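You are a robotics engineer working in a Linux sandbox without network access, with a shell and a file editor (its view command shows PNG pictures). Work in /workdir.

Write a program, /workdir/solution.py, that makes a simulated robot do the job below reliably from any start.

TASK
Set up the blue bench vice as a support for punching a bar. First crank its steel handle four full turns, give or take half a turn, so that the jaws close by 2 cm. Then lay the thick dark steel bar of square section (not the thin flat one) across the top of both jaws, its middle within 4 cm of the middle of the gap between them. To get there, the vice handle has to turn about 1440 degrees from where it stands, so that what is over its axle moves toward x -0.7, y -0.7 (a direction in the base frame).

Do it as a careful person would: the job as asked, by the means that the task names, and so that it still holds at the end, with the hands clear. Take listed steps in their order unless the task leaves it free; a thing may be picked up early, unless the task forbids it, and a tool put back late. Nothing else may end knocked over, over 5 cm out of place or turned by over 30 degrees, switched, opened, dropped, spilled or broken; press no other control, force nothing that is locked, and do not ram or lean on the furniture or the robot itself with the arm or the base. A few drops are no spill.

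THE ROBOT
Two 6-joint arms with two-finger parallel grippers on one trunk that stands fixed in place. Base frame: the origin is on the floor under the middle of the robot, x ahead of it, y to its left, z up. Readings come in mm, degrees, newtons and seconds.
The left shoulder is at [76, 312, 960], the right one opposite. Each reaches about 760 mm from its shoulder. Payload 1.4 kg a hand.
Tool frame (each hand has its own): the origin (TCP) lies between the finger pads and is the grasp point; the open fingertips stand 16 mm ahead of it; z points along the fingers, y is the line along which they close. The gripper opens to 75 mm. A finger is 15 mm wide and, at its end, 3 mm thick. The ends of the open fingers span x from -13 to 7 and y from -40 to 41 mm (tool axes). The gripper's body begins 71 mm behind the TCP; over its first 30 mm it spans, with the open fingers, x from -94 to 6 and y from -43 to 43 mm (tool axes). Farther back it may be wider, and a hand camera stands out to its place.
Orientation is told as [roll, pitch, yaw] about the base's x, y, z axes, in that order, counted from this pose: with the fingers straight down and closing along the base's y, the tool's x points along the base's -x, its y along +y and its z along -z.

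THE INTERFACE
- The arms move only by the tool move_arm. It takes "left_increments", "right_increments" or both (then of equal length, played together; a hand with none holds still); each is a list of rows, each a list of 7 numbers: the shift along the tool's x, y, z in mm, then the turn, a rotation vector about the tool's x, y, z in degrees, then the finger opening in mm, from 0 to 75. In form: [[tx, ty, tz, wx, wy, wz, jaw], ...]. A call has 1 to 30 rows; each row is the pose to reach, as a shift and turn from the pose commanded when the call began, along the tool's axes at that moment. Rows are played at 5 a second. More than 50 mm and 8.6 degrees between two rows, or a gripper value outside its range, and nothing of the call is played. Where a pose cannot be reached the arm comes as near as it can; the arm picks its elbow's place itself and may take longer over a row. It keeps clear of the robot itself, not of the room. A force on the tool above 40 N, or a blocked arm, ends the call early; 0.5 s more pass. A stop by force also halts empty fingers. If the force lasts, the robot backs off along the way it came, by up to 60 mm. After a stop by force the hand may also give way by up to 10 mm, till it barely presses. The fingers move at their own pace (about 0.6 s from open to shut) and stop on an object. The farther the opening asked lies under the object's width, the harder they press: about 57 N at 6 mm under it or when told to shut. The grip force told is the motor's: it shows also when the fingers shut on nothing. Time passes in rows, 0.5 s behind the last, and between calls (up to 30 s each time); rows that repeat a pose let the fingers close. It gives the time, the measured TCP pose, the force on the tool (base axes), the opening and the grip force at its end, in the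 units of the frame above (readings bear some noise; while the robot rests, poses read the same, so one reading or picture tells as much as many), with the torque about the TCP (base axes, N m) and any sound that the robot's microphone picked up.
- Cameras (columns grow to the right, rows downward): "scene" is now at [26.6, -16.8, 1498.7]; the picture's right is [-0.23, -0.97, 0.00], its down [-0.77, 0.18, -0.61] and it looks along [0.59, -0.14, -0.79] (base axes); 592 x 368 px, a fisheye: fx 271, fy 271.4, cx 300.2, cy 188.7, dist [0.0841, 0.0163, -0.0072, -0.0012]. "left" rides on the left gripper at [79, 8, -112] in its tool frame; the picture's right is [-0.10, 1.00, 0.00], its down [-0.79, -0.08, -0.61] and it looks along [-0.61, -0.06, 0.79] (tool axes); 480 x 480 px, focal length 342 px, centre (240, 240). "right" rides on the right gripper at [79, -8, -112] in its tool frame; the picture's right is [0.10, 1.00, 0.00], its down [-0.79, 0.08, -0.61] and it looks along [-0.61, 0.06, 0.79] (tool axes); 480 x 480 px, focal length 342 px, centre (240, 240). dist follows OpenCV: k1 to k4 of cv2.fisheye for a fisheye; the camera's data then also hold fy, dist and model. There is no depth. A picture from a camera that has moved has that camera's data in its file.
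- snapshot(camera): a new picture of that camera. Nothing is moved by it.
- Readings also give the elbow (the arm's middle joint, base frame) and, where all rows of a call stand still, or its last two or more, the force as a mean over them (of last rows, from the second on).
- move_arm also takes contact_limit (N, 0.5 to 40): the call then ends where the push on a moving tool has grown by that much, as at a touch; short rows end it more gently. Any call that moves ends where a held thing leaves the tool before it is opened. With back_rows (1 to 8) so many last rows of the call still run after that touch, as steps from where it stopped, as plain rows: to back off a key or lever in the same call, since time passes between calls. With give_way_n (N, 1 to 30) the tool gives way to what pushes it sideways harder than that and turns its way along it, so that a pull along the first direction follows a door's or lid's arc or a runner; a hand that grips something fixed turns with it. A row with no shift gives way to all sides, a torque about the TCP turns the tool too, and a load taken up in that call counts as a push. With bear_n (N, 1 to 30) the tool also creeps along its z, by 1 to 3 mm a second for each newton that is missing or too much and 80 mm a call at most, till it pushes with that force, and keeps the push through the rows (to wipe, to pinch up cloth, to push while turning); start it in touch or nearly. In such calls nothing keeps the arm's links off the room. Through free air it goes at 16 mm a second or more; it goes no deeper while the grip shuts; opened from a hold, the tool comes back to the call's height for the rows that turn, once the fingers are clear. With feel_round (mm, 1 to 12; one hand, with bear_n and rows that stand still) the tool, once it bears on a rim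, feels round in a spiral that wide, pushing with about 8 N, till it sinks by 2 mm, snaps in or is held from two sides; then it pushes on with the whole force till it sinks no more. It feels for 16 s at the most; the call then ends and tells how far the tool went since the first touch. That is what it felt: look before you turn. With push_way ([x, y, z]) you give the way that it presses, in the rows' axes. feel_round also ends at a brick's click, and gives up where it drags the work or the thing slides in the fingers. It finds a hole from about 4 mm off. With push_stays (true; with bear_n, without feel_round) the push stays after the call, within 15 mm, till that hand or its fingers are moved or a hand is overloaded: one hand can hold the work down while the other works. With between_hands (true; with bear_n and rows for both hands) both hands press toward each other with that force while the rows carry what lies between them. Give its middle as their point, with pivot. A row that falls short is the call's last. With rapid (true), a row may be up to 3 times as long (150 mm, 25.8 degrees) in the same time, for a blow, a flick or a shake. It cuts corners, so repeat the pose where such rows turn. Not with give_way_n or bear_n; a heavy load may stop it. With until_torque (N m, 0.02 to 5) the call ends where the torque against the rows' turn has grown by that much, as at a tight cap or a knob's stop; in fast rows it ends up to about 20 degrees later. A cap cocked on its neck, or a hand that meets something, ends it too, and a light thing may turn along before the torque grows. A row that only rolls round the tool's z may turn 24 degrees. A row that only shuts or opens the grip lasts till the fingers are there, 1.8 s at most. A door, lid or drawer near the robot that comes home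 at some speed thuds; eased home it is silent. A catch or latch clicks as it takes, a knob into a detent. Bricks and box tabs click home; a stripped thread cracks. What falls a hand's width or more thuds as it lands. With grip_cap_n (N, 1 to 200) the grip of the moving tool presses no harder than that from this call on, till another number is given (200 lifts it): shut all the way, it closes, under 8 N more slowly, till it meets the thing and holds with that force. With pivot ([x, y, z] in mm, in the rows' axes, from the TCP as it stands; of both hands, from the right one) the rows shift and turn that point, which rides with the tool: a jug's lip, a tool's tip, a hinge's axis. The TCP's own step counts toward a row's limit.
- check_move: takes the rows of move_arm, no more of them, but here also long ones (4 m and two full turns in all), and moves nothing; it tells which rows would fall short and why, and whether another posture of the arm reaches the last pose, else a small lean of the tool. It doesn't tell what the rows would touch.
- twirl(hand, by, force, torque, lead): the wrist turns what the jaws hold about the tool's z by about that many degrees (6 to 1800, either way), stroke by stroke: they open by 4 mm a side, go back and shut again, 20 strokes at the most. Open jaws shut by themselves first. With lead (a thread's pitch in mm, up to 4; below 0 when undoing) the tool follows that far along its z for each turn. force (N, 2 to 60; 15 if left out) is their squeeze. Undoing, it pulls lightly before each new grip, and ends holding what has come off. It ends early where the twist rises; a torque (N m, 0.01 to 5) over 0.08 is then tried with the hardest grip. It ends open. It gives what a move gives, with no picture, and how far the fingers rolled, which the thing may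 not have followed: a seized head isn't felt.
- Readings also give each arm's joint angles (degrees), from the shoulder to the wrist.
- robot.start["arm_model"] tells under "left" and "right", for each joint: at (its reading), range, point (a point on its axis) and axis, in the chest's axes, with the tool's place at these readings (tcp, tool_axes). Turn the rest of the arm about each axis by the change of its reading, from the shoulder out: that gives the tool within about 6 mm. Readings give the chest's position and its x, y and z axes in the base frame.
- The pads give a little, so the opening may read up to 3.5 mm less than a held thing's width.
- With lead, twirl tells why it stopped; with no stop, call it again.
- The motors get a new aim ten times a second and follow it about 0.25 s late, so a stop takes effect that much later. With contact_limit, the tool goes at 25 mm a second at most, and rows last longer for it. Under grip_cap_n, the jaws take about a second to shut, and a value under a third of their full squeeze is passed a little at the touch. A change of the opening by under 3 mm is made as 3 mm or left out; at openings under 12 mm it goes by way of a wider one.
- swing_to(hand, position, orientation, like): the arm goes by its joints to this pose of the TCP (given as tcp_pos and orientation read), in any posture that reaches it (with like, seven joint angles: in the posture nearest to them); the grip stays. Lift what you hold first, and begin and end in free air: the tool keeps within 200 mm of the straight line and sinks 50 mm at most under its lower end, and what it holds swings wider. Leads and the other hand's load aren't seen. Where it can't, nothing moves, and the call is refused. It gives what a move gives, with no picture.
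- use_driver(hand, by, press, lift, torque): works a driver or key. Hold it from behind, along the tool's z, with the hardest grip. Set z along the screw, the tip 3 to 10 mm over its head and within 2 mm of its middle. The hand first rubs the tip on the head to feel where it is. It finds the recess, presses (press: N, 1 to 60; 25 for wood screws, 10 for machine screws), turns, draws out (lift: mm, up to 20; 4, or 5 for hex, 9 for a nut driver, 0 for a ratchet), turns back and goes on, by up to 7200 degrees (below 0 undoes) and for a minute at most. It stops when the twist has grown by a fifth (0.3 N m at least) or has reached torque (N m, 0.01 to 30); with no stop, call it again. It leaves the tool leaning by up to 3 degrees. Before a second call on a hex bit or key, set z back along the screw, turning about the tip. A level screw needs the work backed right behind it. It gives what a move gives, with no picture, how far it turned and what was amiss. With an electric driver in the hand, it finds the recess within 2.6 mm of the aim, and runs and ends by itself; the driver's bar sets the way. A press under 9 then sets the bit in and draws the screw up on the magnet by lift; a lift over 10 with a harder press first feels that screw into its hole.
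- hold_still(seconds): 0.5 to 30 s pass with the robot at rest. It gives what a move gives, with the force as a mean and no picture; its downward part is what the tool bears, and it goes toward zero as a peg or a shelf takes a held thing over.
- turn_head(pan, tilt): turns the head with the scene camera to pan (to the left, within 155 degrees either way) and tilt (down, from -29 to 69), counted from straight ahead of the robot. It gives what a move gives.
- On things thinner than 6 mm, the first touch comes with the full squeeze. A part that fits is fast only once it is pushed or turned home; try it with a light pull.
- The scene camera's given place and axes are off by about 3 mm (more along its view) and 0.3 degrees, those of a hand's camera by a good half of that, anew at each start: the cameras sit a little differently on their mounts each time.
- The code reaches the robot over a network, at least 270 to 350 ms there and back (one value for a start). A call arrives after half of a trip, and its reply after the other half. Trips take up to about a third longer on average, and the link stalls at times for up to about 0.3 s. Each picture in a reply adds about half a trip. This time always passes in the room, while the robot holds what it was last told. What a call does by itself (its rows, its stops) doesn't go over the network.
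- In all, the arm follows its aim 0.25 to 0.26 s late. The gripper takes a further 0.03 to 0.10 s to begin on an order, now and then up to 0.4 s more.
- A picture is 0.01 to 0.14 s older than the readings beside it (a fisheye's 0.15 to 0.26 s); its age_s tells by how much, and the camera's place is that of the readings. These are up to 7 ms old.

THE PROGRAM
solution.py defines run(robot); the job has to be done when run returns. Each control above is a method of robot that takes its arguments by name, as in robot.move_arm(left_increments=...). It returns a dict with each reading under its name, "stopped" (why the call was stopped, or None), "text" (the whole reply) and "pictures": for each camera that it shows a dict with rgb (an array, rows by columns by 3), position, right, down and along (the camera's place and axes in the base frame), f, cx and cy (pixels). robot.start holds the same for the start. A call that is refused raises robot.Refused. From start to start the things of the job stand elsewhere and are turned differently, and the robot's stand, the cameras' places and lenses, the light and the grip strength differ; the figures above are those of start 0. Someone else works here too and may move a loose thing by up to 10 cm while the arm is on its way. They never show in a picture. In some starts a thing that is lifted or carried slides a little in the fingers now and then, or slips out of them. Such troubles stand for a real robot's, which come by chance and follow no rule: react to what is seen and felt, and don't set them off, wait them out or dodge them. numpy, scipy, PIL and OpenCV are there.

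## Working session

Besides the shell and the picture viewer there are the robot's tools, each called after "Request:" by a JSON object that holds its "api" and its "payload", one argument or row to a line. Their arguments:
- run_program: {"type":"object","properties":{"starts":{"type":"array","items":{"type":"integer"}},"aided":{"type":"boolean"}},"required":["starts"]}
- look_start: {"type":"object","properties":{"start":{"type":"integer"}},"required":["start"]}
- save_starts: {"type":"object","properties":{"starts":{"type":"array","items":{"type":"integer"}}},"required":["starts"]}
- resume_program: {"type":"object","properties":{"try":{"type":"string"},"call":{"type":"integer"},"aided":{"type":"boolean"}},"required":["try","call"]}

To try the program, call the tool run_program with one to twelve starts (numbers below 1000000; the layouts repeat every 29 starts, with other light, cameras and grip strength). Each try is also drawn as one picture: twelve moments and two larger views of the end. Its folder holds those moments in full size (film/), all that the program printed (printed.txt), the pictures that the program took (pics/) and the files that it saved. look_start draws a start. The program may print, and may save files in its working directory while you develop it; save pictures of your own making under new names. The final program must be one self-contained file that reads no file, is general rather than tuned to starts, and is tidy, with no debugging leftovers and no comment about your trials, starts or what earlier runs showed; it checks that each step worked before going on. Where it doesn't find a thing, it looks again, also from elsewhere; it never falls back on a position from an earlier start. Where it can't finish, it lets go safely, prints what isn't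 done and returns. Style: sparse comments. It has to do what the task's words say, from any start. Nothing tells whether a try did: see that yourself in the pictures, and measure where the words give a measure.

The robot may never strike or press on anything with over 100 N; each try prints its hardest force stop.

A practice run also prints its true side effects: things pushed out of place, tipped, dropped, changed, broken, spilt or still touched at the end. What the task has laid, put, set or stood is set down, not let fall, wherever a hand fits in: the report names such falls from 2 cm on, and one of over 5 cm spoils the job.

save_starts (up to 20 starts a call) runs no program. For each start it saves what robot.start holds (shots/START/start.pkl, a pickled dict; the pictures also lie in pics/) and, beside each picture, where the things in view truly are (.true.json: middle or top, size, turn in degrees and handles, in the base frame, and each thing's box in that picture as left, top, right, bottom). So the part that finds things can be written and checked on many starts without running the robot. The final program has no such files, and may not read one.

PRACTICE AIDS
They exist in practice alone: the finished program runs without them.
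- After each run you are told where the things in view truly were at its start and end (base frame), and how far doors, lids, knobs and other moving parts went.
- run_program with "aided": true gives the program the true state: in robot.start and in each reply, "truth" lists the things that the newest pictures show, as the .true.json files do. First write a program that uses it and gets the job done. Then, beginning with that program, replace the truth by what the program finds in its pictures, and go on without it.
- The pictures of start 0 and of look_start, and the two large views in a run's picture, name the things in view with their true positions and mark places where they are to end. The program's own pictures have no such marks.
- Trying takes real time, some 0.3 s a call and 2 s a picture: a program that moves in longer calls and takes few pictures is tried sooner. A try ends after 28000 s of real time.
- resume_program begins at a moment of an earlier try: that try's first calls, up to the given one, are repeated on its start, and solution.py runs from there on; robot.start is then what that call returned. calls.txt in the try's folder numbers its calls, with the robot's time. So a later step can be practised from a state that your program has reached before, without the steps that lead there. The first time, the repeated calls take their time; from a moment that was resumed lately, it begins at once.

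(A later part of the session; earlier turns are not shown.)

```bash
cd /workdir; cat src/30_kin.py src/40_arm.py
```

```text
# ---- arms ----

class Kinematics:
    """Base yaw, three parallel pitch joints, and a wrist whose yaw and roll axes meet."""

    def __init__(self, start, side):
        model, chest = start["arm_model"][side], np.array(start["chest axes"])
        self.at = np.array(model["at"], float)
        self.low, self.high = np.array(model["range"], float).T
        self.joints = np.flatnonzero(self.high > self.low)
        self.points = (start["chest position"] + np.array(model["point"]) @ chest)[self.joints]
        self.axes = np.array([unit(a) for a in (np.array(model["axis"]) @ chest)[self.joints]])
        self.tcp = start["chest position"] + np.array(model["tcp"]) @ chest
        self.R = Rotation.from_matrix((np.array(model["tool_axes"]) @ chest).T).as_matrix()
        square = self.at.copy()
        square[self.joints[4]] = 90.0
        self.tcp, self.R, self.points, self.axes = self.forward(square)
        self.at = square
        pitch, yaw, roll = self.axes[3:]
        self.wrist = self.points[5] + roll * ((self.points[4] - self.points[5]) @ roll)
        self.basis = Rotation.from_matrix(np.c_[pitch, yaw, np.cross(pitch, yaw)]).as_matrix()
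        self.base = self.points[0]

    def forward(self, q):
        """The tool's place and axes, and each joint's, for arrays of joint angles."""
        R, t, points, axes = rot(Z, np.zeros(q.shape[:-1])), np.zeros(3), [], []
        for point, axis, joint in zip(self.points, self.axes, self.joints):
            points.append(R @ point + t)
            axes.append(R @ axis)
            Q = rot(axis, q[..., joint] - self.at[joint])
            t, R = t + apply(R, point - Q @ point), R @ Q
        return R @ self.tcp + t, R @ self.R, np.stack(points, -2), np.stack(axes, -2)

    def give(self, q):
        """How far the tool shifts and turns for each newton on the TCP."""
        p, _, points, axes = self.forward(q)
        levers = np.cross(axes, p - points)
        bends = levers / JOINT_STIFFNESS[:, None] / 1000
        return levers.T @ bends, np.degrees(axes.T @ bends)

    def inverse(self, p, R):
        """Joint angles for arrays of poses, and how many degrees each is from its nearest limit."""
        def flat(v):
            return (v @ self.basis)[..., 1] + 1j * (v @ self.basis)[..., 2]

        shape = np.broadcast_shapes(np.shape(p)[:-1], np.shape(R)[:-2])
        p, R = np.broadcast_to(p, shape + (3,)).reshape(-1, 3), np.broadcast_to(R, shape + (3, 3)).reshape(-1, 3, 3)
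        wrist = p + R @ (self.R.T @ (self.wrist - self.tcp)) - self.base
        yaw = wrap(heading(wrist) - heading(self.wrist - self.base))
        back = rot(Z, -yaw)
        M = self.basis.T @ back @ R @ self.R.T @ self.basis
        pitch, swing, roll = np.arctan2(-M[:, 1, 2], M[:, 2, 2]), np.arcsin(M[:, 0, 2].clip(-1, 1)), np.arctan2(-M[:, 0, 1], M[:, 0, 0])
        upper, fore, hand = flat(np.diff([*self.points[1:4], self.wrist], axis=0))
        reach = flat(apply(back, wrist) + self.base - self.points[1]) - hand * np.exp(1j * pitch)
        cosine = (abs(reach) ** 2 - abs(upper) ** 2 - abs(fore) ** 2) / (2 * abs(upper * fore))
        bend = np.arccos(cosine.clip(-1, 1))
        elbow = bend * np.sign(np.angle(fore / upper)) - np.angle(fore / upper)
        shoulder = np.angle(reach / (upper + fore * np.exp(1j * elbow)))
        q = np.tile(self.at, (len(p), 1))
        q[:, self.joints] += np.degrees(np.c_[np.radians(yaw) * np.sign(self.axes[0, 2]), shoulder, elbow, pitch - shoulder - elbow,
                                              swing, roll * np.sign(self.axes[5] @ self.basis[:, 2])])
        q = wrap(q)
        margin = np.minimum(np.minimum(q - self.low, self.high - q)[:, self.joints].min(1), np.degrees(bend) - 12)
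        return q.reshape(shape + (-1,)), margin.reshape(shape)


def between(a, b, step=40.0, swing=7.0):
    """Poses from just after a up to b, along the straight way."""
    w = rotvec(b[1] @ a[1].T)
    n = int(max(np.linalg.norm(b[0] - a[0]) / step, np.linalg.norm(w) / swing)) + 1
    return [(a[0] + (b[0] - a[0]) * k / n, turned(w * k / n) @ a[1]) for k in range(1, n + 1)]


def strain(margin):
    """The cost of standing `margin` degrees from a joint's limit."""
    return np.where(margin < 4, np.inf, short_of(margin, 18, 5))


class Arm:
    """One arm, moved in true poses.

    `shift` and `twist` are what its readings are off by. `sag`, `droop` and the give under `load`
    are added to the command to make up for the soft joints. `held` is the bar's pose in the hand.
    """

    def __init__(self, robot, side):
        self.robot, self.side, self.kin = robot, side, Kinematics(robot.start, side)
        self.jaw, self.held, self.load = 75.0, None, 0.0
        self.forget()
        self.note(robot.start)
        self.aim = self.p, self.R
        picture = robot.start["pictures"][side]
        self.mount = camera_axes(picture) @ self.R, self.R.T @ (picture["position"] - self.p)

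    def forget(self):
        self.shift, self.twist, self.sag, self.droop = np.zeros(3), np.eye(3), np.zeros(3), np.zeros(3)

    def adopt(self, fit):
        self.twist, self.shift = turned(fit.x[:3]) @ self.twist, self.shift + fit.x[3:6]

    def note(self, reply):
        self.p, self.R = np.array(reply[self.side + "_tcp_pos"], float), tool_axes(reply, self.side)
        self.q = np.array(reply[self.side + "_joint angles"], float)
        self.opening = reply[self.side + "_opening"]

    @property
    def pose(self):
        return self.p + self.shift, self.twist @ self.R

    def as_read(self, p, R):
        return p - self.shift, self.twist.T @ R

    def reach(self, p, R):
        return self.kin.inverse(*self.as_read(p, R))

    def command(self, p, R):
        shift, turn = self.kin.give(self.kin.inverse(p, R)[0]) if self.load else np.zeros((2, 3, 3))
        return p + self.sag + self.load * shift @ Z, turned(self.droop + self.load * turn @ Z) @ R

    def send(self, aims, **options):
        """Play commanded poses; tells whether the arm got through them."""
        for first in range(0, len(aims), 30):
            part, (p0, R0) = aims[first:first + 30], self.aim
            rows = [np.r_[R0.T @ (p - p0), rotvec(R0.T @ R), self.jaw].tolist() for p, R in part]
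            reply = self.robot.move_arm(**{self.side + "_increments": rows}, **options)
            self.note(reply)
            self.aim = self.command(self.p, self.R) if reply["stopped"] else part[-1]
            if reply["stopped"]:
                return False
        return True

    def follow(self, poses, step=25.0, **options):
        aims = [self.aim]
        for pose in poses:
            aims += between(aims[-1], self.command(*self.as_read(*pose)), step)
        return self.send(aims[1:], **options)

    def settle(self, p, R, within=3.0, step=15.0):
        """Go to a pose and take out what the soft joints leave over; tells whether it got near."""
        for tries_left in range(3, -1, -1):
            if not self.follow([(p, R)], step):
                return False
            miss, tilt = p - self.pose[0], rotvec(R @ self.pose[1].T)
            if not tries_left or (np.linalg.norm(miss) < within and np.linalg.norm(tilt) < 2):
                return np.linalg.norm(miss) < within + 6
            self.sag, self.droop = (self.sag + 0.8 * miss).clip(-35, 35), (self.droop + 0.7 * tilt).clip(-8, 8)

    def swing(self, route):
        """Go through joint angles, along the straight way between the angles."""
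        step = (40.0, 7.0) if self.held is None else (20.0, 4.0)
        way = np.concatenate([np.linspace(a, b, int(abs(b - a).max() * 2) + 2) for a, b in zip([self.q] + route, route)])
        poses = [self.command(p, R) for p, R in zip(*self.kin.forward(way)[:2])]
        aims = [self.aim]
        for pose, following in zip(poses, poses[1:]):
            if len(between(aims[-1], following, *step)) > 1:
                aims += between(aims[-1], pose, *step)
        return self.send(aims[1:] + between(aims[-1], poses[-1], *step))

    def grip(self, jaw):
        self.jaw = jaw
        return self.send([self.aim] * 2)

    def look(self):
        picture = self.robot.snapshot(camera=self.side)["pictures"][self.side]
        return hand_view(picture, self.mount, self.opening)

    def lens(self):
        """A stand-in for a hand picture, for planning what the camera will see."""
        view = hand_view(self.robot.start["pictures"][self.side], self.mount, self.jaw if self.held is None else BAR_SIDE)
        if self.held is not None:
            view.hide(put(BAR.corners, *self.held))
        return view

    def parked(self, out):
        """Joint angles with the hand drawn in high, `out` degrees to its own side."""
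        aside = rot(Z, out * np.sign(self.kin.base[1]))
        return self.kin.inverse(self.kin.base * [1, 1, 0] + aside @ [210, 0, 1070], aside @ rot(Y, -25) @ DOWN)[0]

    def balls(self, jaw):
        """Spheres in the tool's axes that cover what the hand holds, its fingertips and its body, in that order."""
        y = jaw / 2
        balls = [] if self.held is None else [(*put(x * X, *self.held), BAR_SIDE / 2 + 2) for x in (-64, -32, 0, 32, 64)]
        balls += [(x, s * (y + out), z, r) for x, out, z, r in ((-1, 1, 9, 7), (-12, 3, -20, 14)) for s in (-1, 1)]
        balls += [(x, s * (y + 9), -55, 15) for s in (-1, 1) for x in (-70, -8)]
        balls += [(x, y, -78, 17) for x in (-80, -44, -8) for y in (-30, 0, 30)]
        balls += [(-44, 0, -120, 34), (-44, 0, -166, 42), (40, 0, -125, 12), (88, self.mount[1][1], -124, 27)]
        return np.array(balls, float)


class Room:
    """The vice's place and state, and the ways of the arms round it."""

    def __init__(self, x, y, yaw):
        self.yaw, self.travel, self.angle = yaw, 0.0, 0.0
        self.origin, self.axes = level_pose((x, y, yaw), BENCH_Z + AXLE_HEIGHT)

    def world(self, local):
        return put(np.asarray(local, float), self.origin, self.axes)

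    def local(self, points):
        return (points - self.origin) @ self.axes

    def vice(self, state=()):
        return self.world(corners(vice_solids(*state if len(state) else (self.travel, self.angle))))

    def boxes(self):
        """What the arms keep out of, in the vice's axes."""
        far, floor = 2000, -AXLE_HEIGHT
        wide, high = abs(rot(X, self.angle) @ Y)[1:] * 73 + 12
        return np.array([
            [(BENCH_EDGE, -far, -far), (far, far, floor)],
            [(self.travel, -50, floor), (130, 50, JAW_TOP)],
            [(95, -36, floor), (184, 36, 40)],
            [(81, -75, floor), (209, 75, floor + 12)],
            [(self.travel - 35, -wide, -high), (self.travel - 10, wide, high)],
            # Round the working space the hands stay high.
            [(100, 130, floor), (far, far, 40)],
            [(380, -far, floor), (far, far, 10)],
            [(-far, 28, -far), (-345, far, 175)],
            [(-far, 60, -far), (-298, far, 125)]], float)

    def clearance(self, arm, q, jaw=None, skip=0):
        """The least distance from the arm, at arrays of joint angles, to the boxes; `skip` balls are left out."""
        p, R, joints, _ = arm.kin.forward(q)
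        p, R = p + arm.shift, arm.twist @ R
        balls = arm.balls(arm.opening if jaw is None else jaw)[skip:]
        hand = p[..., None, :] + balls[:, :3] @ np.swapaxes(R, -1, -2)
        forearm = joints[..., 3:4, :] + np.array([[0], [0.3], [0.6]]) * (joints[..., 2:3, :] - joints[..., 3:4, :])
        points = self.local(np.concatenate([hand, forearm], -2))
        distance = np.full(points.shape[:-1], np.inf)
        for low, high in self.boxes():
            distance = np.minimum(distance, np.linalg.norm(points - points.clip(low, high), axis=-1))
        space = (distance - np.r_[balls[:, 3], 42, 42, 42]).min(-1)
        # A carried bar stays over the bench.
        return space if arm.held is None else np.minimum(space, self.local(p)[..., 0] - BENCH_EDGE + 45)

    def cramp(self, arm, q, cost, wanted, **options):
        """The costs with a share added where the arm has less space than wanted."""
        cost, possible = cost.copy(), np.isfinite(cost)
        if possible.any():
            space = self.clearance(arm, q[possible], **options)
            cost[possible] += np.where(space < 0.2 * wanted, np.inf, short_of(space, wanted, 0.3 * wanted))
        return cost

    def route(self, arm, goal):
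        """Joint angles that lead to the goal with room to spare, by raised stops where needed."""
        def raised(q):
            p, R = arm.kin.forward(q)[:2]
            out = unit((p - arm.kin.base) * [1, 1, 0])
            rise, back, tilt = grid((0, 50, 100, 150, 220), (0, 60), (0, -15, 15, 35))
            stops, margin = arm.kin.inverse(p + np.outer(rise, Z) - np.outer(back, out), rot(np.cross(Z, out), tilt) @ R)
            return [[]] + [[stop] for stop in stops[(margin > 8) & (rise + back > 0)]]

        def leg(a, b):
            key = a.tobytes() + b.tobytes()
            if key not in legs:
                way = np.linspace(a, b, 16)
                steps = np.linalg.norm(np.diff(arm.kin.forward(way)[0], axis=0), axis=1)
                gone, space = np.r_[0, np.cumsum(steps)], self.clearance(arm, way, jaw)
                wanted = np.minimum(np.minimum(space[0] + 0.3 * gone, space[-1] + 0.3 * (gone[-1] - gone)), 40)
                lack = np.maximum(wanted, least) - space
                legs[key] = gone[-1] + 2 * abs(b - a).max() + 40 + 60 * max(lack.max() - 2, 0)
            return legs[key]

        legs, jaw = {}, max(arm.jaw, arm.opening)
        least = min(30, *self.clearance(arm, np.array([arm.q, goal]), jaw))
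        routes = [a + b + [goal] for a, b in product(raised(arm.q), raised(goal))]
        return min(routes, key=lambda route: sum(leg(a, b) for a, b in zip([arm.q] + route, route)))

    def go(self, arm, p, R):
        q, margin = arm.reach(p, R)
        if margin < -2:
            raise Trouble("a pose is out of the %s arm's reach" % arm.side)
        if not arm.swing(self.route(arm, q)):
            raise Trouble("the %s arm was stopped on its way" % arm.side)

    def viewpoints(self, arm, R, marks, extra, distances=(190, 230, 270)):
        """A few poses, best first, with hand axes among R from which the camera sees the marks.

        extra(p, R, sight line) gives further costs.
        """
        lens = arm.lens()
        u, v, distance = grid((120, 180, 240, 300, 360), (100, 160), distances)
        rays = lens.rays(np.c_[u, v]) @ lens.axes
        rays /= np.linalg.norm(rays, axis=1)[:, None]
        R, k = np.repeat(R, len(rays), 0), np.tile(np.arange(len(rays)), len(R))
        p = marks.mean(0) - apply(R, lens.position + rays[k] * distance[k, None])
        q, margin = arm.reach(p, R)
        clear = blur(np.pad(lens.clear, 40), 14)
        u, v = (lens.project(lens.local((marks - p[:, None]) @ R)) + 40).clip(0, len(clear) - 1).astype(int).T
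        cost = 20 * (1 - clear[v, u].mean(0)) + strain(margin) + extra(p, R, apply(R, rays[k]))
        best = np.argsort(cost)[:1500]
        p, R, cost = p[best], R[best], self.cramp(arm, q[best], cost[best], 45, jaw=arm.jaw)
        camera, poses = p + R @ lens.position, []
        while len(poses) < 4 and np.isfinite(cost.min()):
            k = cost.argmin()
            poses.append((p[k], R[k]))
            cost[np.linalg.norm(camera - camera[k], axis=1) < 35] = np.inf
        return poses

    def sight(self, arm, view, slack, doubt=0.3):
        """Fit the hand's place, the jaw's travel and the handle's angle to a hand picture."""
        fit = fit_hand(view, VICE, self.vice, *arm.pose, (self.travel, self.angle), (doubt, 200), slack)
        fit = fit.retried(np.outer(np.arange(-80, 91, 20), np.eye(8)[7]))
        if doubt > 1:
            moves = np.eye(8)[6], np.r_[0, 0, 0, self.axes[:, 0], 1, 0]
            fit = fit.retried([far * move for move in moves for far in (-15, -10, -5, -2.5, 2.5, 5, 10, 15)])
        if fit.edges < 0.55 or fit.seen < 0.4 or fit.contrast < 0.08:
            return None
        arm.adopt(fit)
        return fit
```

```bash
cd /workdir; cat src/50_crank.py src/90_run.py dev/harness.py
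```

```text
# ---- the handle ----

CRANK_RADIUS = 57.0
FINGER_LAG = 10.0
CRANK_POINT = np.array([-2.0, 0.0, 8.0])
FINGER_FORWARD = np.c_[-Z, Y, X] @ rot(Y, -15)


def degrees_off(a, b):
    return np.degrees(np.arccos((a @ b).clip(-1, 1)))


def crank_stance(room, arms):
    """The arm and hand axes that can circle the axle with the shut fingers most nearly along it."""
    pitch, yaw, roll = grid(np.arange(0, 41, 2.5), range(-45, 46, 5), range(-180, 180, 15))
    R = room.axes @ rot(Z, yaw) @ rot(Y, pitch) @ rot(X, roll) @ FINGER_FORWARD
    slant = degrees_off(R @ FINGER_FORWARD[0], room.axes[:, 0])
    depth, phase = np.c_[grid((-10, TURNS * LEAD + 5), range(0, 360, 45)), [(-40, -40), (100, 170)]]
    ring = room.world(np.outer(ROD_X + depth, X) + rot(X, phase) @ Y * (CRANK_RADIUS + 10))
    options = []
    for arm in arms:
        q, margin = arm.reach(ring - (R @ CRANK_POINT)[:, None], R[:, None])
        cost = (slant / 12) ** 2 + short_of(-slant, -20, 4) + strain(margin.min(1)) + short_of(R[:, 2] @ arm.mount[1], 50, 50)
        best = np.argsort(cost)[:300]
        space = room.clearance(arm, q[best][:, depth < 0], 0, skip=4).min(1)
        cost = cost[best] + np.where(space < 5, np.inf, short_of(space, 30, 10))
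        options.append((cost.min(), arm, R[best[cost.argmin()]]))
    cost, arm, R = min(options, key=lambda option: option[0])
    if np.isinf(cost):
        raise Trouble("neither arm can reach round the vice's handle")
    return arm, R


class Crank:
    """Turns the T-handle by pushing one of its ends round with the shut fingertips."""

    def __init__(self, room, arms):
        self.room = room
        self.arm, self.R = crank_stance(room, arms)

    def at(self, depth, phase, radius=CRANK_RADIUS):
        """The pose with the fingertips `depth` beyond the rod's middle, `phase` round from its left."""
        point = rot(X, phase) @ [ROD_X + self.room.travel + depth, radius, 0]
        return self.room.world(point) - self.R @ CRANK_POINT, self.R

    def marks(self, jaws):
        """The handle's ends and the corners of the jaws' tops that lie at these x."""
        room = self.room
        ends = rot(X, room.angle + np.array([0, 180])) @ [ROD_X + room.travel, 75, 0]
        return room.world(np.r_[ends, [(room.travel, 0, -20)], grid(jaws, (-48, 48), (JAW_TOP,)).T])

    def gauge(self):
        """The jaw's travel and the handle's angle, seen aslant from above."""
        def extra(p, R, line):
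            return (((degrees_off(line, room.axes[:, 0]) - 58) / 8) ** 2 + short_of(degrees_off(line, Z), 130, 8)
                    + (degrees_off(R[..., 2], self.R[:, 2]) / 40) ** 2 + (degrees_off(R[..., 0], self.R[:, 0]) / 40) ** 2)

        room, arm, fits = self.room, self.arm, []
        pitch, yaw, roll = grid(range(0, 51, 10), range(-30, 31, 15), range(-45, 46, 15))
        R = room.axes @ rot(Z, yaw) @ rot(Y, pitch) @ room.axes.T @ self.R @ rot(Z, roll)
        for pose in room.viewpoints(arm, R, self.marks((room.travel + 18, room.travel + MOVING_FACE, 108)), extra):
            room.go(arm, *pose)
            fit = room.sight(arm, arm.look(), 1.0, doubt=8.0)
            if fit:
                agreeing = [other for other in fits if abs(other.x[6] - fit.x[6]) < 1.0]
                fits = [agreeing[0], fit] if agreeing else fits + [fit]
                if agreeing:
                    break
        if not fits:
            raise Trouble("the hand camera doesn't make out the vice")
        return np.median([fit.x[6] for fit in fits]), max(fits, key=lambda fit: fit.score).x[7]

    def engage(self, way):
        """Put the fingertips into the handle's sweep behind one of its ends; gives that end's phase."""
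        room, arm = self.room, self.arm
        phase = 135 + wrap(room.angle - way * 45 - 135, 180)
        near = self.at(-35, phase)[0]
        for pose in room.viewpoints(arm, self.R[None], self.marks((room.travel + 18,)),
                                    lambda p, R, line: (np.linalg.norm(p - near, axis=1) / 70) ** 2, (170, 200, 230)):
            room.go(arm, *pose)
            if room.sight(arm, arm.look(), 0.7):
                break
        room.go(arm, *self.at(-50, phase))
        arm.settle(*self.at(-35, phase))
        arm.follow([self.at(2, phase)], 10)
        return phase + way * 45

    def push(self, by):
        """Push the handle on by that many degrees; tells whether the fingers bore on it all the way."""
        room, arm, axes, way = self.room, self.arm, self.room.axes, np.sign(by)
        end, start, sag = self.engage(way), room.angle, arm.sag.copy()
        phase, goal = end - way * 45, end + by - way * FINGER_LAG
        give = arm.kin.give(arm.reach(*self.at(0, 0, 0))[0])[0]
        stiffness = 2 / np.trace((axes.T @ give @ axes)[1:, 1:])
        force, stalls, slack, firm = np.array([0.0, 1.0, 2.0 * way]), 0, 0, True
        while firm and way * (goal - phase) > 4:
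            target = phase + way * min(30, abs(goal - phase))
            phases = np.linspace(phase, target, 4)[1:]
            leads = give @ axes @ rot(X, phases) @ force
            free = arm.follow([(self.at(3, step)[0] + lead, self.R) for step, lead in zip(phases, leads)], 40)
            p, R = arm.pose
            tip = room.local(p + R @ CRANK_POINT)
            reached = target + wrap(heading(tip[1:]) - target)
            miss = np.array([ROD_X + room.travel + 3 - tip[0], CRANK_RADIUS - np.hypot(*tip[1:]),
                             np.radians(target - reached) * CRANK_RADIUS])
            force[1:] = (force[1:] + 0.5 * stiffness * miss[1:]).clip(-9, 9)
            arm.sag = (arm.sag + axes @ rot(X, reached) @ (miss * [0.4, 0.15, 0.15])).clip(sag - 15, sag + 15)
            stalls = stalls + 1 if way * (reached - phase) < 0.25 * abs(target - phase) else 0
            slack = slack + 1 if way * force[2] < 0.5 else 0
            firm = free and stalls <= 3 and slack <= 3 and abs(miss[0]) < 14 and abs(miss[1]) < 22
            phase = reached
            angle = start + way * max(way * (phase - end) + FINGER_LAG, 0)
            room.travel, room.angle = room.travel + (angle - room.angle) * LEAD / 360, angle
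            TRACE(room, miss, force)
        arm.sag = sag
        arm.follow([self.at(0, phase - way * 15), self.at(-32, phase - way * 15), self.at(-55, 130, 50)], 12)
        return firm

    def turn(self, by):
        """Turn the handle until the count and the jaw's travel both show that many degrees."""
        room = self.room
        self.arm.jaw = 0.0
        room.travel, room.angle = first_travel, first_angle = self.gauge()
        for _ in range(10):
            left = first_angle + by - room.angle
            if abs(left) < 25:
                return
            firm = self.push(left)
            travel, angle = self.gauge()
            room.angle += wrap(angle - room.angle, 180)
            lost = room.angle - first_angle - (travel - first_travel) * 360 / LEAD
            if abs(lost) > (135 if firm else 90):
                room.angle -= 180 * round(lost / 180)
            room.travel = first_travel + (room.angle - first_angle) * LEAD / 360
        if abs(first_angle + by - room.angle) > 120:
            raise Trouble("the handle has turned %.0f of %.0f degrees" % (room.angle - first_angle, by))


# ---- the job ----

class Job:
    def __init__(self, robot):
        self.robot, self.room = robot, None
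        self.arms = [Arm(robot, side) for side in ("left", "right")]

    def park(self, arm, out=60.0):
        arm.forget()
        goal = arm.parked(out)
        if abs(goal - arm.q).max() < 8:
            return
        for _ in range(3):
            risen = np.r_[arm.q[0], goal[1:-1], arm.q[-1]]
            if arm.swing(self.room.route(arm, goal) if self.room else [risen, goal]):
                return
            p, R = arm.pose
            arm.follow([(p + 40 * Z - 30 * R[:, 2], R)])

    def views(self):
        """Pictures of the bench from the head, then from the hands."""
        for out, pan, tilt in ((60, 0, 55), (60, -20, 60), (80, 20, 50), (40, 0, 45)):
            for arm in self.arms:
                self.park(arm, out)
            self.robot.turn_head(pan=pan, tilt=tilt)
            yield self.robot.snapshot(camera="scene")["pictures"]["scene"]
        for arm in self.arms:
            for out in (10, -30):
                self.park(arm, out)
                yield self.robot.snapshot(camera=arm.side)["pictures"][arm.side]
            self.park(arm)

    def search(self, find, what):
        for picture in self.views():
            found = find(overhead(picture))
            if found is not None:
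                for arm in self.arms:
                    self.park(arm)
                return found
        raise Trouble("%s isn't to be seen" % what)

    def crank(self):
        self.room = Room(*self.search(find_vice, "the vice").x)
        Crank(self.room, self.arms).turn(360 * TURNS)

    def lay_bar(self):
        room, chance, failures = self.room, np.random.default_rng(0), 0
        for moves_left in range(10, -1, -1):
            bar = self.search(lambda view: find_bar(view, room), "the bar")
            if is_laid(room, bar):
                return
            if not moves_left:
                raise Trouble("the bar doesn't lie across the middle of the jaws")
            arm, grasp, hold, spots = plan_move(room, self.arms, bar, lambda n: failures * chance.random(n))
            carry = Carry(room, arm)
            try:
                carry.pick(bar, grasp, hold)
                if spots[0][0][2] == BAR_ON_JAWS:
                    carry.take_bearings(spots)
                carry.lay(spots)
            except Trouble as trouble:
                print("Trying again:", trouble)
                failures += 1
                carry.give_up()


def run(robot):
    job = Job(robot)
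    undone = "the handle isn't cranked and the bar isn't laid"
    try:
        job.crank()
        undone = "the bar isn't laid"
        job.lay_bar()
        print("Done: the jaws are closed by %d turns and the bar lies across them." % TURNS)
    except (Trouble, robot.Refused) as trouble:
        print("Not done: %s (%s)." % (undone, trouble))
        for arm in job.arms:
            if arm.held is not None:
                Carry(job.room, arm).give_up()
            job.park(arm)

import pickle
np.set_printoptions(precision=1, suppress=True, linewidth=200)
LOG=[]; TRUTH={}; FITS=[]; OUT=open('trace.txt','w'); STATE={}
def say(*a): print('[%d]'%STATE.get('n',0),*a,file=OUT); OUT.flush()
class Proxy:
    def __init__(self,robot): self._r=robot; self.start=robot.start; self.Refused=robot.Refused; self.n=0
    def __getattr__(self,name):
        def call(**kw):
            r=getattr(self._r,name)(**kw); self.n+=1; STATE['n']=self.n
            for t in r.get('truth',[]): TRUTH[t['name']]=t
            LOG.append((name,kw,r))
            extra=[l for l in r['text'].split('\n') if not l.startswith(('time','left_','right_','chest','head pan','taken','left joints allow','right joints allow','stops so'))]
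            if extra: print('NOTE call',self.n,' | '.join(extra)[:200]); say('NOTE',' | '.join(extra)[:300])
            return r
        return call
def now():
    b=TRUTH.get('square steel bar')
    return [TRUTH[k]['now'] for k in ('vice handle','vice jaw') if k in TRUTH]+([b['centre'],b['yaw'],b['tilt']] if b else [])
MISS=[]
def TRACE(c,miss,force): MISS.append(np.r_[c.angle,miss,force[1:],(now() or [0])[0]])
TRACE2=say
def wrapm(cls,name,after):
    f=getattr(cls,name)
    def g(self,*a,**k):
        r=f(self,*a,**k); after(self,r,*a,**k); return r
    setattr(cls,name,g)
def SHOW(tag,fit):
    if fit is None: say(tag,'NONE'); return
    say(tag,'#%d'%len(FITS),fit.x,'e%.2f c%.2f s%.2f sc%.2f'%(fit.edges,fit.contrast,fit.seen,fit.score),now())
    v=fit.view; FITS.append((tag,len(LOG),v.rgb,v.axes,v.position,v.f,v.centre,v.clear>0.5,v.local(fit.place(fit.x)),fit.shape is VICE))
_retried=Fit.retried
def retried(s,c): STATE['fit']=_retried(s,c); return STATE['fit']
Fit.retried=retried
wrapm(Room,'sight',lambda s,r,*a,**k:SHOW('vice' if r else 'vice REJECTED',STATE['fit']))
_fv=find_vice
def find_vice(v): r=_fv(v); SHOW('head vice',r); return r
_pm=plan_move
def plan_move(room,*a):
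    r=_pm(room,*a); say('plan',r[0].side,'hold',r[2][0],'lean %.0f'%np.degrees(np.arcsin(r[2][1][0,2])),'q',*r[0].reach(*r[1]),'to',room.local(r[3][0][0][:3]),'%.0f'%(r[3][0][0][3]-room.yaw)); return r
wrapm(Crank,'__init__',lambda s,r,*a:say('stance',s.arm.side,100*s.room.axes.T@s.R@FINGER_FORWARD[0],100*s.room.axes.T@s.R@X))
wrapm(Arm,'settle',lambda s,r,p,R,**k:say('settle',r,'miss',p-s.pose[0],rotvec(R@s.pose[1].T),'sag',s.sag,s.droop,'err',s.shift,rotvec(s.twist)))
wrapm(Arm,'grip',lambda s,r,j:say('grip',j,s.opening,s.pose[0]))
def pushed(s,r,*a):
    M=np.array(MISS[2:] or [np.zeros(7)]); say('push',r,'n',len(MISS),'angle %.0f'%s.room.angle,'miss min',M[:,1:4].min(0),'max',M[:,1:4].max(0),'force',M[:,4:6].min(0),M[:,4:6].max(0),now())
    if not r: say('\n',np.array(MISS[-6:]))
    LOG.append(('miss',None,list(MISS))); MISS.clear()
wrapm(Crank,'push',pushed)
_run=run
def run(robot):
    try: _run(Proxy(robot))
    finally: pickle.dump((robot.start,LOG,FITS),open('log.pkl','wb'))
```

```bash
cd /workdir; cat src/60_bar.py
```

```text
# ---- the bar ----

BAR_ON_BENCH = BENCH_Z + BAR_SIDE / 2
BAR_ON_JAWS = BENCH_Z + AXLE_HEIGHT + JAW_TOP + BAR_SIDE / 2
GRIP_POINT = np.array([-3.0, 0.0, 7.0])
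WIDE_OPEN = 56.0
LAID_WITHIN = 24.0


def gap_middle(room, along=0.0):
    """Where the bar's middle belongs, as (x, y, z, yaw)."""
    middle = room.world([(MOVING_FACE + room.travel + FIXED_FACE) / 2 + along, 0, 0])
    return np.r_[middle[:2], BAR_ON_JAWS, room.yaw]


def jaw_spots(room):
    return [(gap_middle(room, along), (along / 6) ** 2) for along in (0, -10)]


def bench_spots(room):
    """Places near the bench's front edge, where a hand can lean far without its camera touching."""
    return [(np.r_[room.world([BENCH_EDGE + 72, aside, 0])[:2], BAR_ON_BENCH, room.yaw + yaw], 0.0)
            for aside, yaw in product((-170, -230, -290), (-25, 0, 25))]


def bar_pose(bar):
    return bar[:3], rot(Z, bar[3])


def holds():
    """Poses of the hand in the bar's axes, with the fingertips just over its underside, and their costs."""
    lean, offset = grid(range(-25, 61, 5), (-24, -12, 0, 12))
    R = rot(Y, -lean) @ DOWN
    p = np.outer(offset, X) - R @ GRIP_POINT
    p[:, 2] = 1.5 - BAR_SIDE / 2 - np.minimum(R[:, 2] @ [5, 0, 16], R[:, 2] @ [-11, 0, 16])
    return p, R, (offset / 12) ** 2 + (lean / 40) ** 2


def backed(p, R):
    """The pose from which the hand comes down on the bar."""
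    return p + 22 * Z - 28 * R[..., 2], R


def hand_poses(room, arm, bar, hold_p, hold_R, picking, pitches=(0,)):
    """For each hold, the best pose of the hand on a bar lying there, and what it costs."""
    rolls, yaws = ((-12, 0, 12), (-20, -10, 0, 10, 20)) if picking else ((-6, 0, 6), (-12, -6, 0, 6, 12))
    flip, yaw, roll, pitch = grid((0, 180), yaws, rolls, pitches)
    B = rot(Z, bar[3] + flip + yaw) @ rot(X, roll) @ rot(Y, pitch)
    rise = abs(np.sin(np.radians(roll))) * (WIDE_OPEN / 2 - 6 if picking else BAR_SIDE / 2)
    p, R = bar[:3] + np.outer(rise, Z) + apply(B, hold_p[:, None]), B @ hold_R[:, None]
    q, margin = arm.reach(p, R)
    cost = strain(np.minimum(margin, arm.reach(*backed(p, R))[1] + 3))
    cost += (yaw / (12 if picking else 7)) ** 2 + (roll / (7 if picking else 4)) ** 2 + (pitch / 3) ** 2
    cost = room.cramp(arm, q, cost, 24, jaw=WIDE_OPEN, skip=2 if arm.held is None else 7)
    best = np.arange(len(p)), cost.argmin(1)
    return p[best], R[best], cost[best]


def plan_move(room, arms, bar, whim):
    """Arm, grasp and spots for the next move: onto the jaws, or first to where a hand can take it there."""
    hold_p, hold_R, awkward = holds()
    awkward = awkward + whim(len(awkward))

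    def costs(arm, spot, picking):
        return hand_poses(room, arm, spot, hold_p, hold_R, picking)[2]

    laying = {arm: np.min([costs(arm, spot, False) + extra for spot, extra in jaw_spots(room)], 0) for arm in arms}
    ends = [(jaw_spots(room), laying)]
    for spot, _ in bench_spots(room):
        rest = min((awkward + costs(arm, spot, True) + laying[arm]).min() for arm in arms)
        if np.isfinite(rest):
            ends.append(([(spot, 0.0)], {arm: costs(arm, spot, False) + rest + 6 for arm in arms}))
    options = []
    for arm in arms:
        p, R, picking = hand_poses(room, arm, bar, hold_p, hold_R, True)
        for spots, ending in ends:
            cost = awkward + picking + ending[arm]
            k = cost.argmin()
            options.append((cost[k], arm, (p[k], R[k]), (hold_p[k], hold_R[k]), spots))
    cost, *move = min(options, key=lambda option: option[0])
    if np.isinf(cost):
        raise Trouble("no hand can take the bar from where it lies")
    return move


def inverse_pose(p, R):
    return -R.T @ p, R.T


def find_bar(view, room):
    """The bar as (x, y, z, yaw), on the jaws or on the bench."""
    middle, found = gap_middle(room)[[0, 1, 3]], []
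    on_jaws = [middle + room.axes @ [0, aside, yaw] for aside, yaw in product((-36, -12, 12, 36), range(-42, 43, 6))]
    for shape, z, guesses in ((BAR_EDGES, BAR_ON_JAWS, on_jaws), (BAR, BAR_ON_BENCH, dark_strips(view, room))):
        fit = fit_level(view, shape, z, guesses, 12)
        SHOW("head bar", fit)
        if fit and fit.edges > 0.56 and fit.seen > 0.8 and (shape is BAR_EDGES or fit.contrast > 0.4):
            found.append((fit.edges, np.r_[fit.x[:2], z, fit.x[2]]))
    return max(found, key=lambda entry: entry[0], default=(0, None))[1]


def is_laid(room, bar):
    miss = bar - gap_middle(room)
    return np.linalg.norm(miss[:3]) < LAID_WITHIN and abs(wrap(miss[3], 180)) < 22


class Carry:
    """One move of the bar by one hand."""

    def __init__(self, room, arm):
        self.room, self.arm = room, arm

    def sight(self, bar, slack):
        """Fit the hand's place and the lying bar's to a hand picture; gives the bar's."""
        def place(x):
            return put(BAR.corners, *level_pose(x, bar[2]))

        fit = fit_hand(self.arm.look(), BAR, place, *self.arm.pose, bar[[0, 1, 3]], (6, 6, 4), slack)
        fit = fit.retried(np.outer((-12, 12), np.r_[np.zeros(6), rot(Z, bar[3])[:2, 0], 0]))
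        SHOW("bar", fit)
        if fit.edges < 0.5 or fit.seen < 0.4 or np.linalg.norm(fit.x[6:8] - bar[:2]) > 16:
            return None
        self.arm.adopt(fit)
        return np.r_[fit.x[6:8], bar[2], fit.x[8]]

    def check_hold(self):
        """Make sure that the bar is in the hand, and see how it sits there; gives the picture without it."""
        arm = self.arm
        if not BAR_SIDE - 6 < arm.opening < BAR_SIDE + 4:
            raise Trouble("the bar isn't held by its sides")
        view, (p, R) = arm.look(), arm.held

        def pose(x):
            Q = R @ turned(x[:3]) @ R.T
            return GRIP_POINT + Q @ (p + R @ x[3:] - GRIP_POINT), Q @ R

        fit = Fit(view, BAR, lambda x: put(BAR.corners, *pose(x)), np.zeros(6), np.zeros(6),
                  (2, 12, 2, 15, 2, 5), (10, 8, 6, 4, 3, 2, 1.5, 1, 1))
        fit = fit.retried([(0, tilt, 0, along, 0, 0) for tilt, along in product((-16, -8, 0, 8, 16), (-14, 0, 14))])
        SHOW("hold", fit)
        if fit.edges > 0.45:
            arm.held = pose(fit.x)
        view.hide(put(BAR.corners * [1.05, 1.1, 1.1], *arm.held))
        return view

    def pick(self, bar, grasp, hold):
        room, arm = self.room, self.arm
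        arm.jaw = WIDE_OPEN
        middle, axes = bar_pose(bar)
        relative = axes.T @ (grasp[0] - middle), axes.T @ grasp[1]

        def grasp_at(bar):
            middle, axes = bar_pose(bar)
            return middle + axes @ relative[0], axes @ relative[1]

        def extra(p, R, line):
            return ((np.linalg.norm(p - grasp[0], axis=1) / 90) ** 2 + (degrees_off(R[..., 2], grasp[1][:, 2]) / 20) ** 2
                    + short_of(degrees_off(line, Z), 125, 10))

        tilted = grasp[1] @ rot(Y, np.array([-30, -20, -10, 0, 10, 20]))
        for pose in room.viewpoints(arm, tilted, put(BAR.corners, middle, axes), extra)[:2]:
            room.go(arm, *pose)
            seen = self.sight(bar, 1.0)
            if seen is not None:
                break
        else:
            raise Trouble("the bar is no longer where it was seen")
        room.go(arm, *backed(*grasp_at(seen)))
        arm.settle(*backed(*grasp_at(seen)))
        bar = self.sight(seen, 0.5)
        if bar is None:
            raise Trouble("the bar is no longer under the hand")
        arm.settle(*backed(*grasp_at(bar)))
        sag = arm.sag.copy()
        if not arm.settle(*grasp_at(bar), step=8):
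            raise Trouble("the fingers didn't get down beside the bar")
        arm.grip(0.0)
        if not BAR_SIDE - 6 < arm.opening < BAR_SIDE + 4:
            raise Trouble("the fingers didn't close on the bar's sides")
        arm.held, arm.load, arm.sag = inverse_pose(*hold), BAR_WEIGHT, sag
        p, R = arm.pose
        arm.follow([(p + 35 * Z, R)], 8)
        self.check_hold()

    def landing(self, spots):
        """The hand's pose that lays the bar, as it now sits in the fingers, on the best of the spots."""
        hold_p, hold_R = inverse_pose(*self.arm.held)
        options = []
        for spot, extra in spots:
            p, R, cost = hand_poses(self.room, self.arm, spot, hold_p[None], hold_R[None], False, range(-12, 13, 3))
            options.append((cost[0] + extra, p[0], R[0]))
        cost, p, R = min(options, key=lambda option: option[0])
        if np.isinf(cost):
            raise Trouble("the bar can't be laid flat as it sits in the hand")
        return p, R

    def take_bearings(self, spots):
        """Fit the loaded hand's place to the vice, seen past the bar."""
        room, arm = self.room, self.arm
        landing, R = self.landing(spots)
        pitch, yaw = grid(range(-20, 21, 10), range(-30, 31, 15))
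        marks = room.world(grid((room.travel + 18, 108), (-48, 48), (JAW_TOP - 45, JAW_TOP)).T)

        def extra(p, hand, line):
            return (np.linalg.norm(p - landing, axis=1) / 120) ** 2 + (degrees_off(hand[..., 2], R[:, 2]) / 20) ** 2

        for pose in room.viewpoints(arm, rot(Z, yaw) @ R @ rot(Y, pitch), marks, extra, (200, 250, 300))[:2]:
            room.go(arm, *pose)
            if room.sight(arm, self.check_hold(), 1.0):
                return

    def lay(self, spots):
        room, arm = self.room, self.arm
        p, R = self.landing(spots)
        room.go(arm, p + 35 * Z, R)
        self.check_hold()
        p, R = self.landing(spots)
        arm.settle(p + 22 * Z, R, step=10)
        self.set_down(p, R)

    def set_down(self, p, R):
        """Lower the bar until something bears it, then let go and draw back."""
        arm = self.arm
        arm.follow([(p, R)], 6)
        arm.load = -1.0
        for depth in range(0, 200, 12):
            height = arm.pose[0][2]
            arm.follow([(p - depth * Z, R)], 5)
            TRACE2("down", depth, arm.pose[0] - p)
            if height - arm.pose[0][2] < 3:
                break
        self.let_go()

    def let_go(self):
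        arm = self.arm
        arm.held, arm.load = None, 0.0
        p, R = arm.pose
        arm.follow([(p, R)], 8)
        arm.grip(WIDE_OPEN)
        arm.follow([(p + 30 * Z - 10 * R[:, 2], R), (p + 45 * Z - 30 * R[:, 2], R)], 10)

    def give_up(self):
        """Leave the hand empty and clear, with the bar set down on the bench if it is still held."""
        arm = self.arm
        if arm.held is not None and arm.opening > 8:
            try:
                self.lay(bench_spots(self.room))
                return
            except Trouble:
                if arm.opening > 8:
                    self.set_down(*arm.pose)
                    return
        self.let_go()
```

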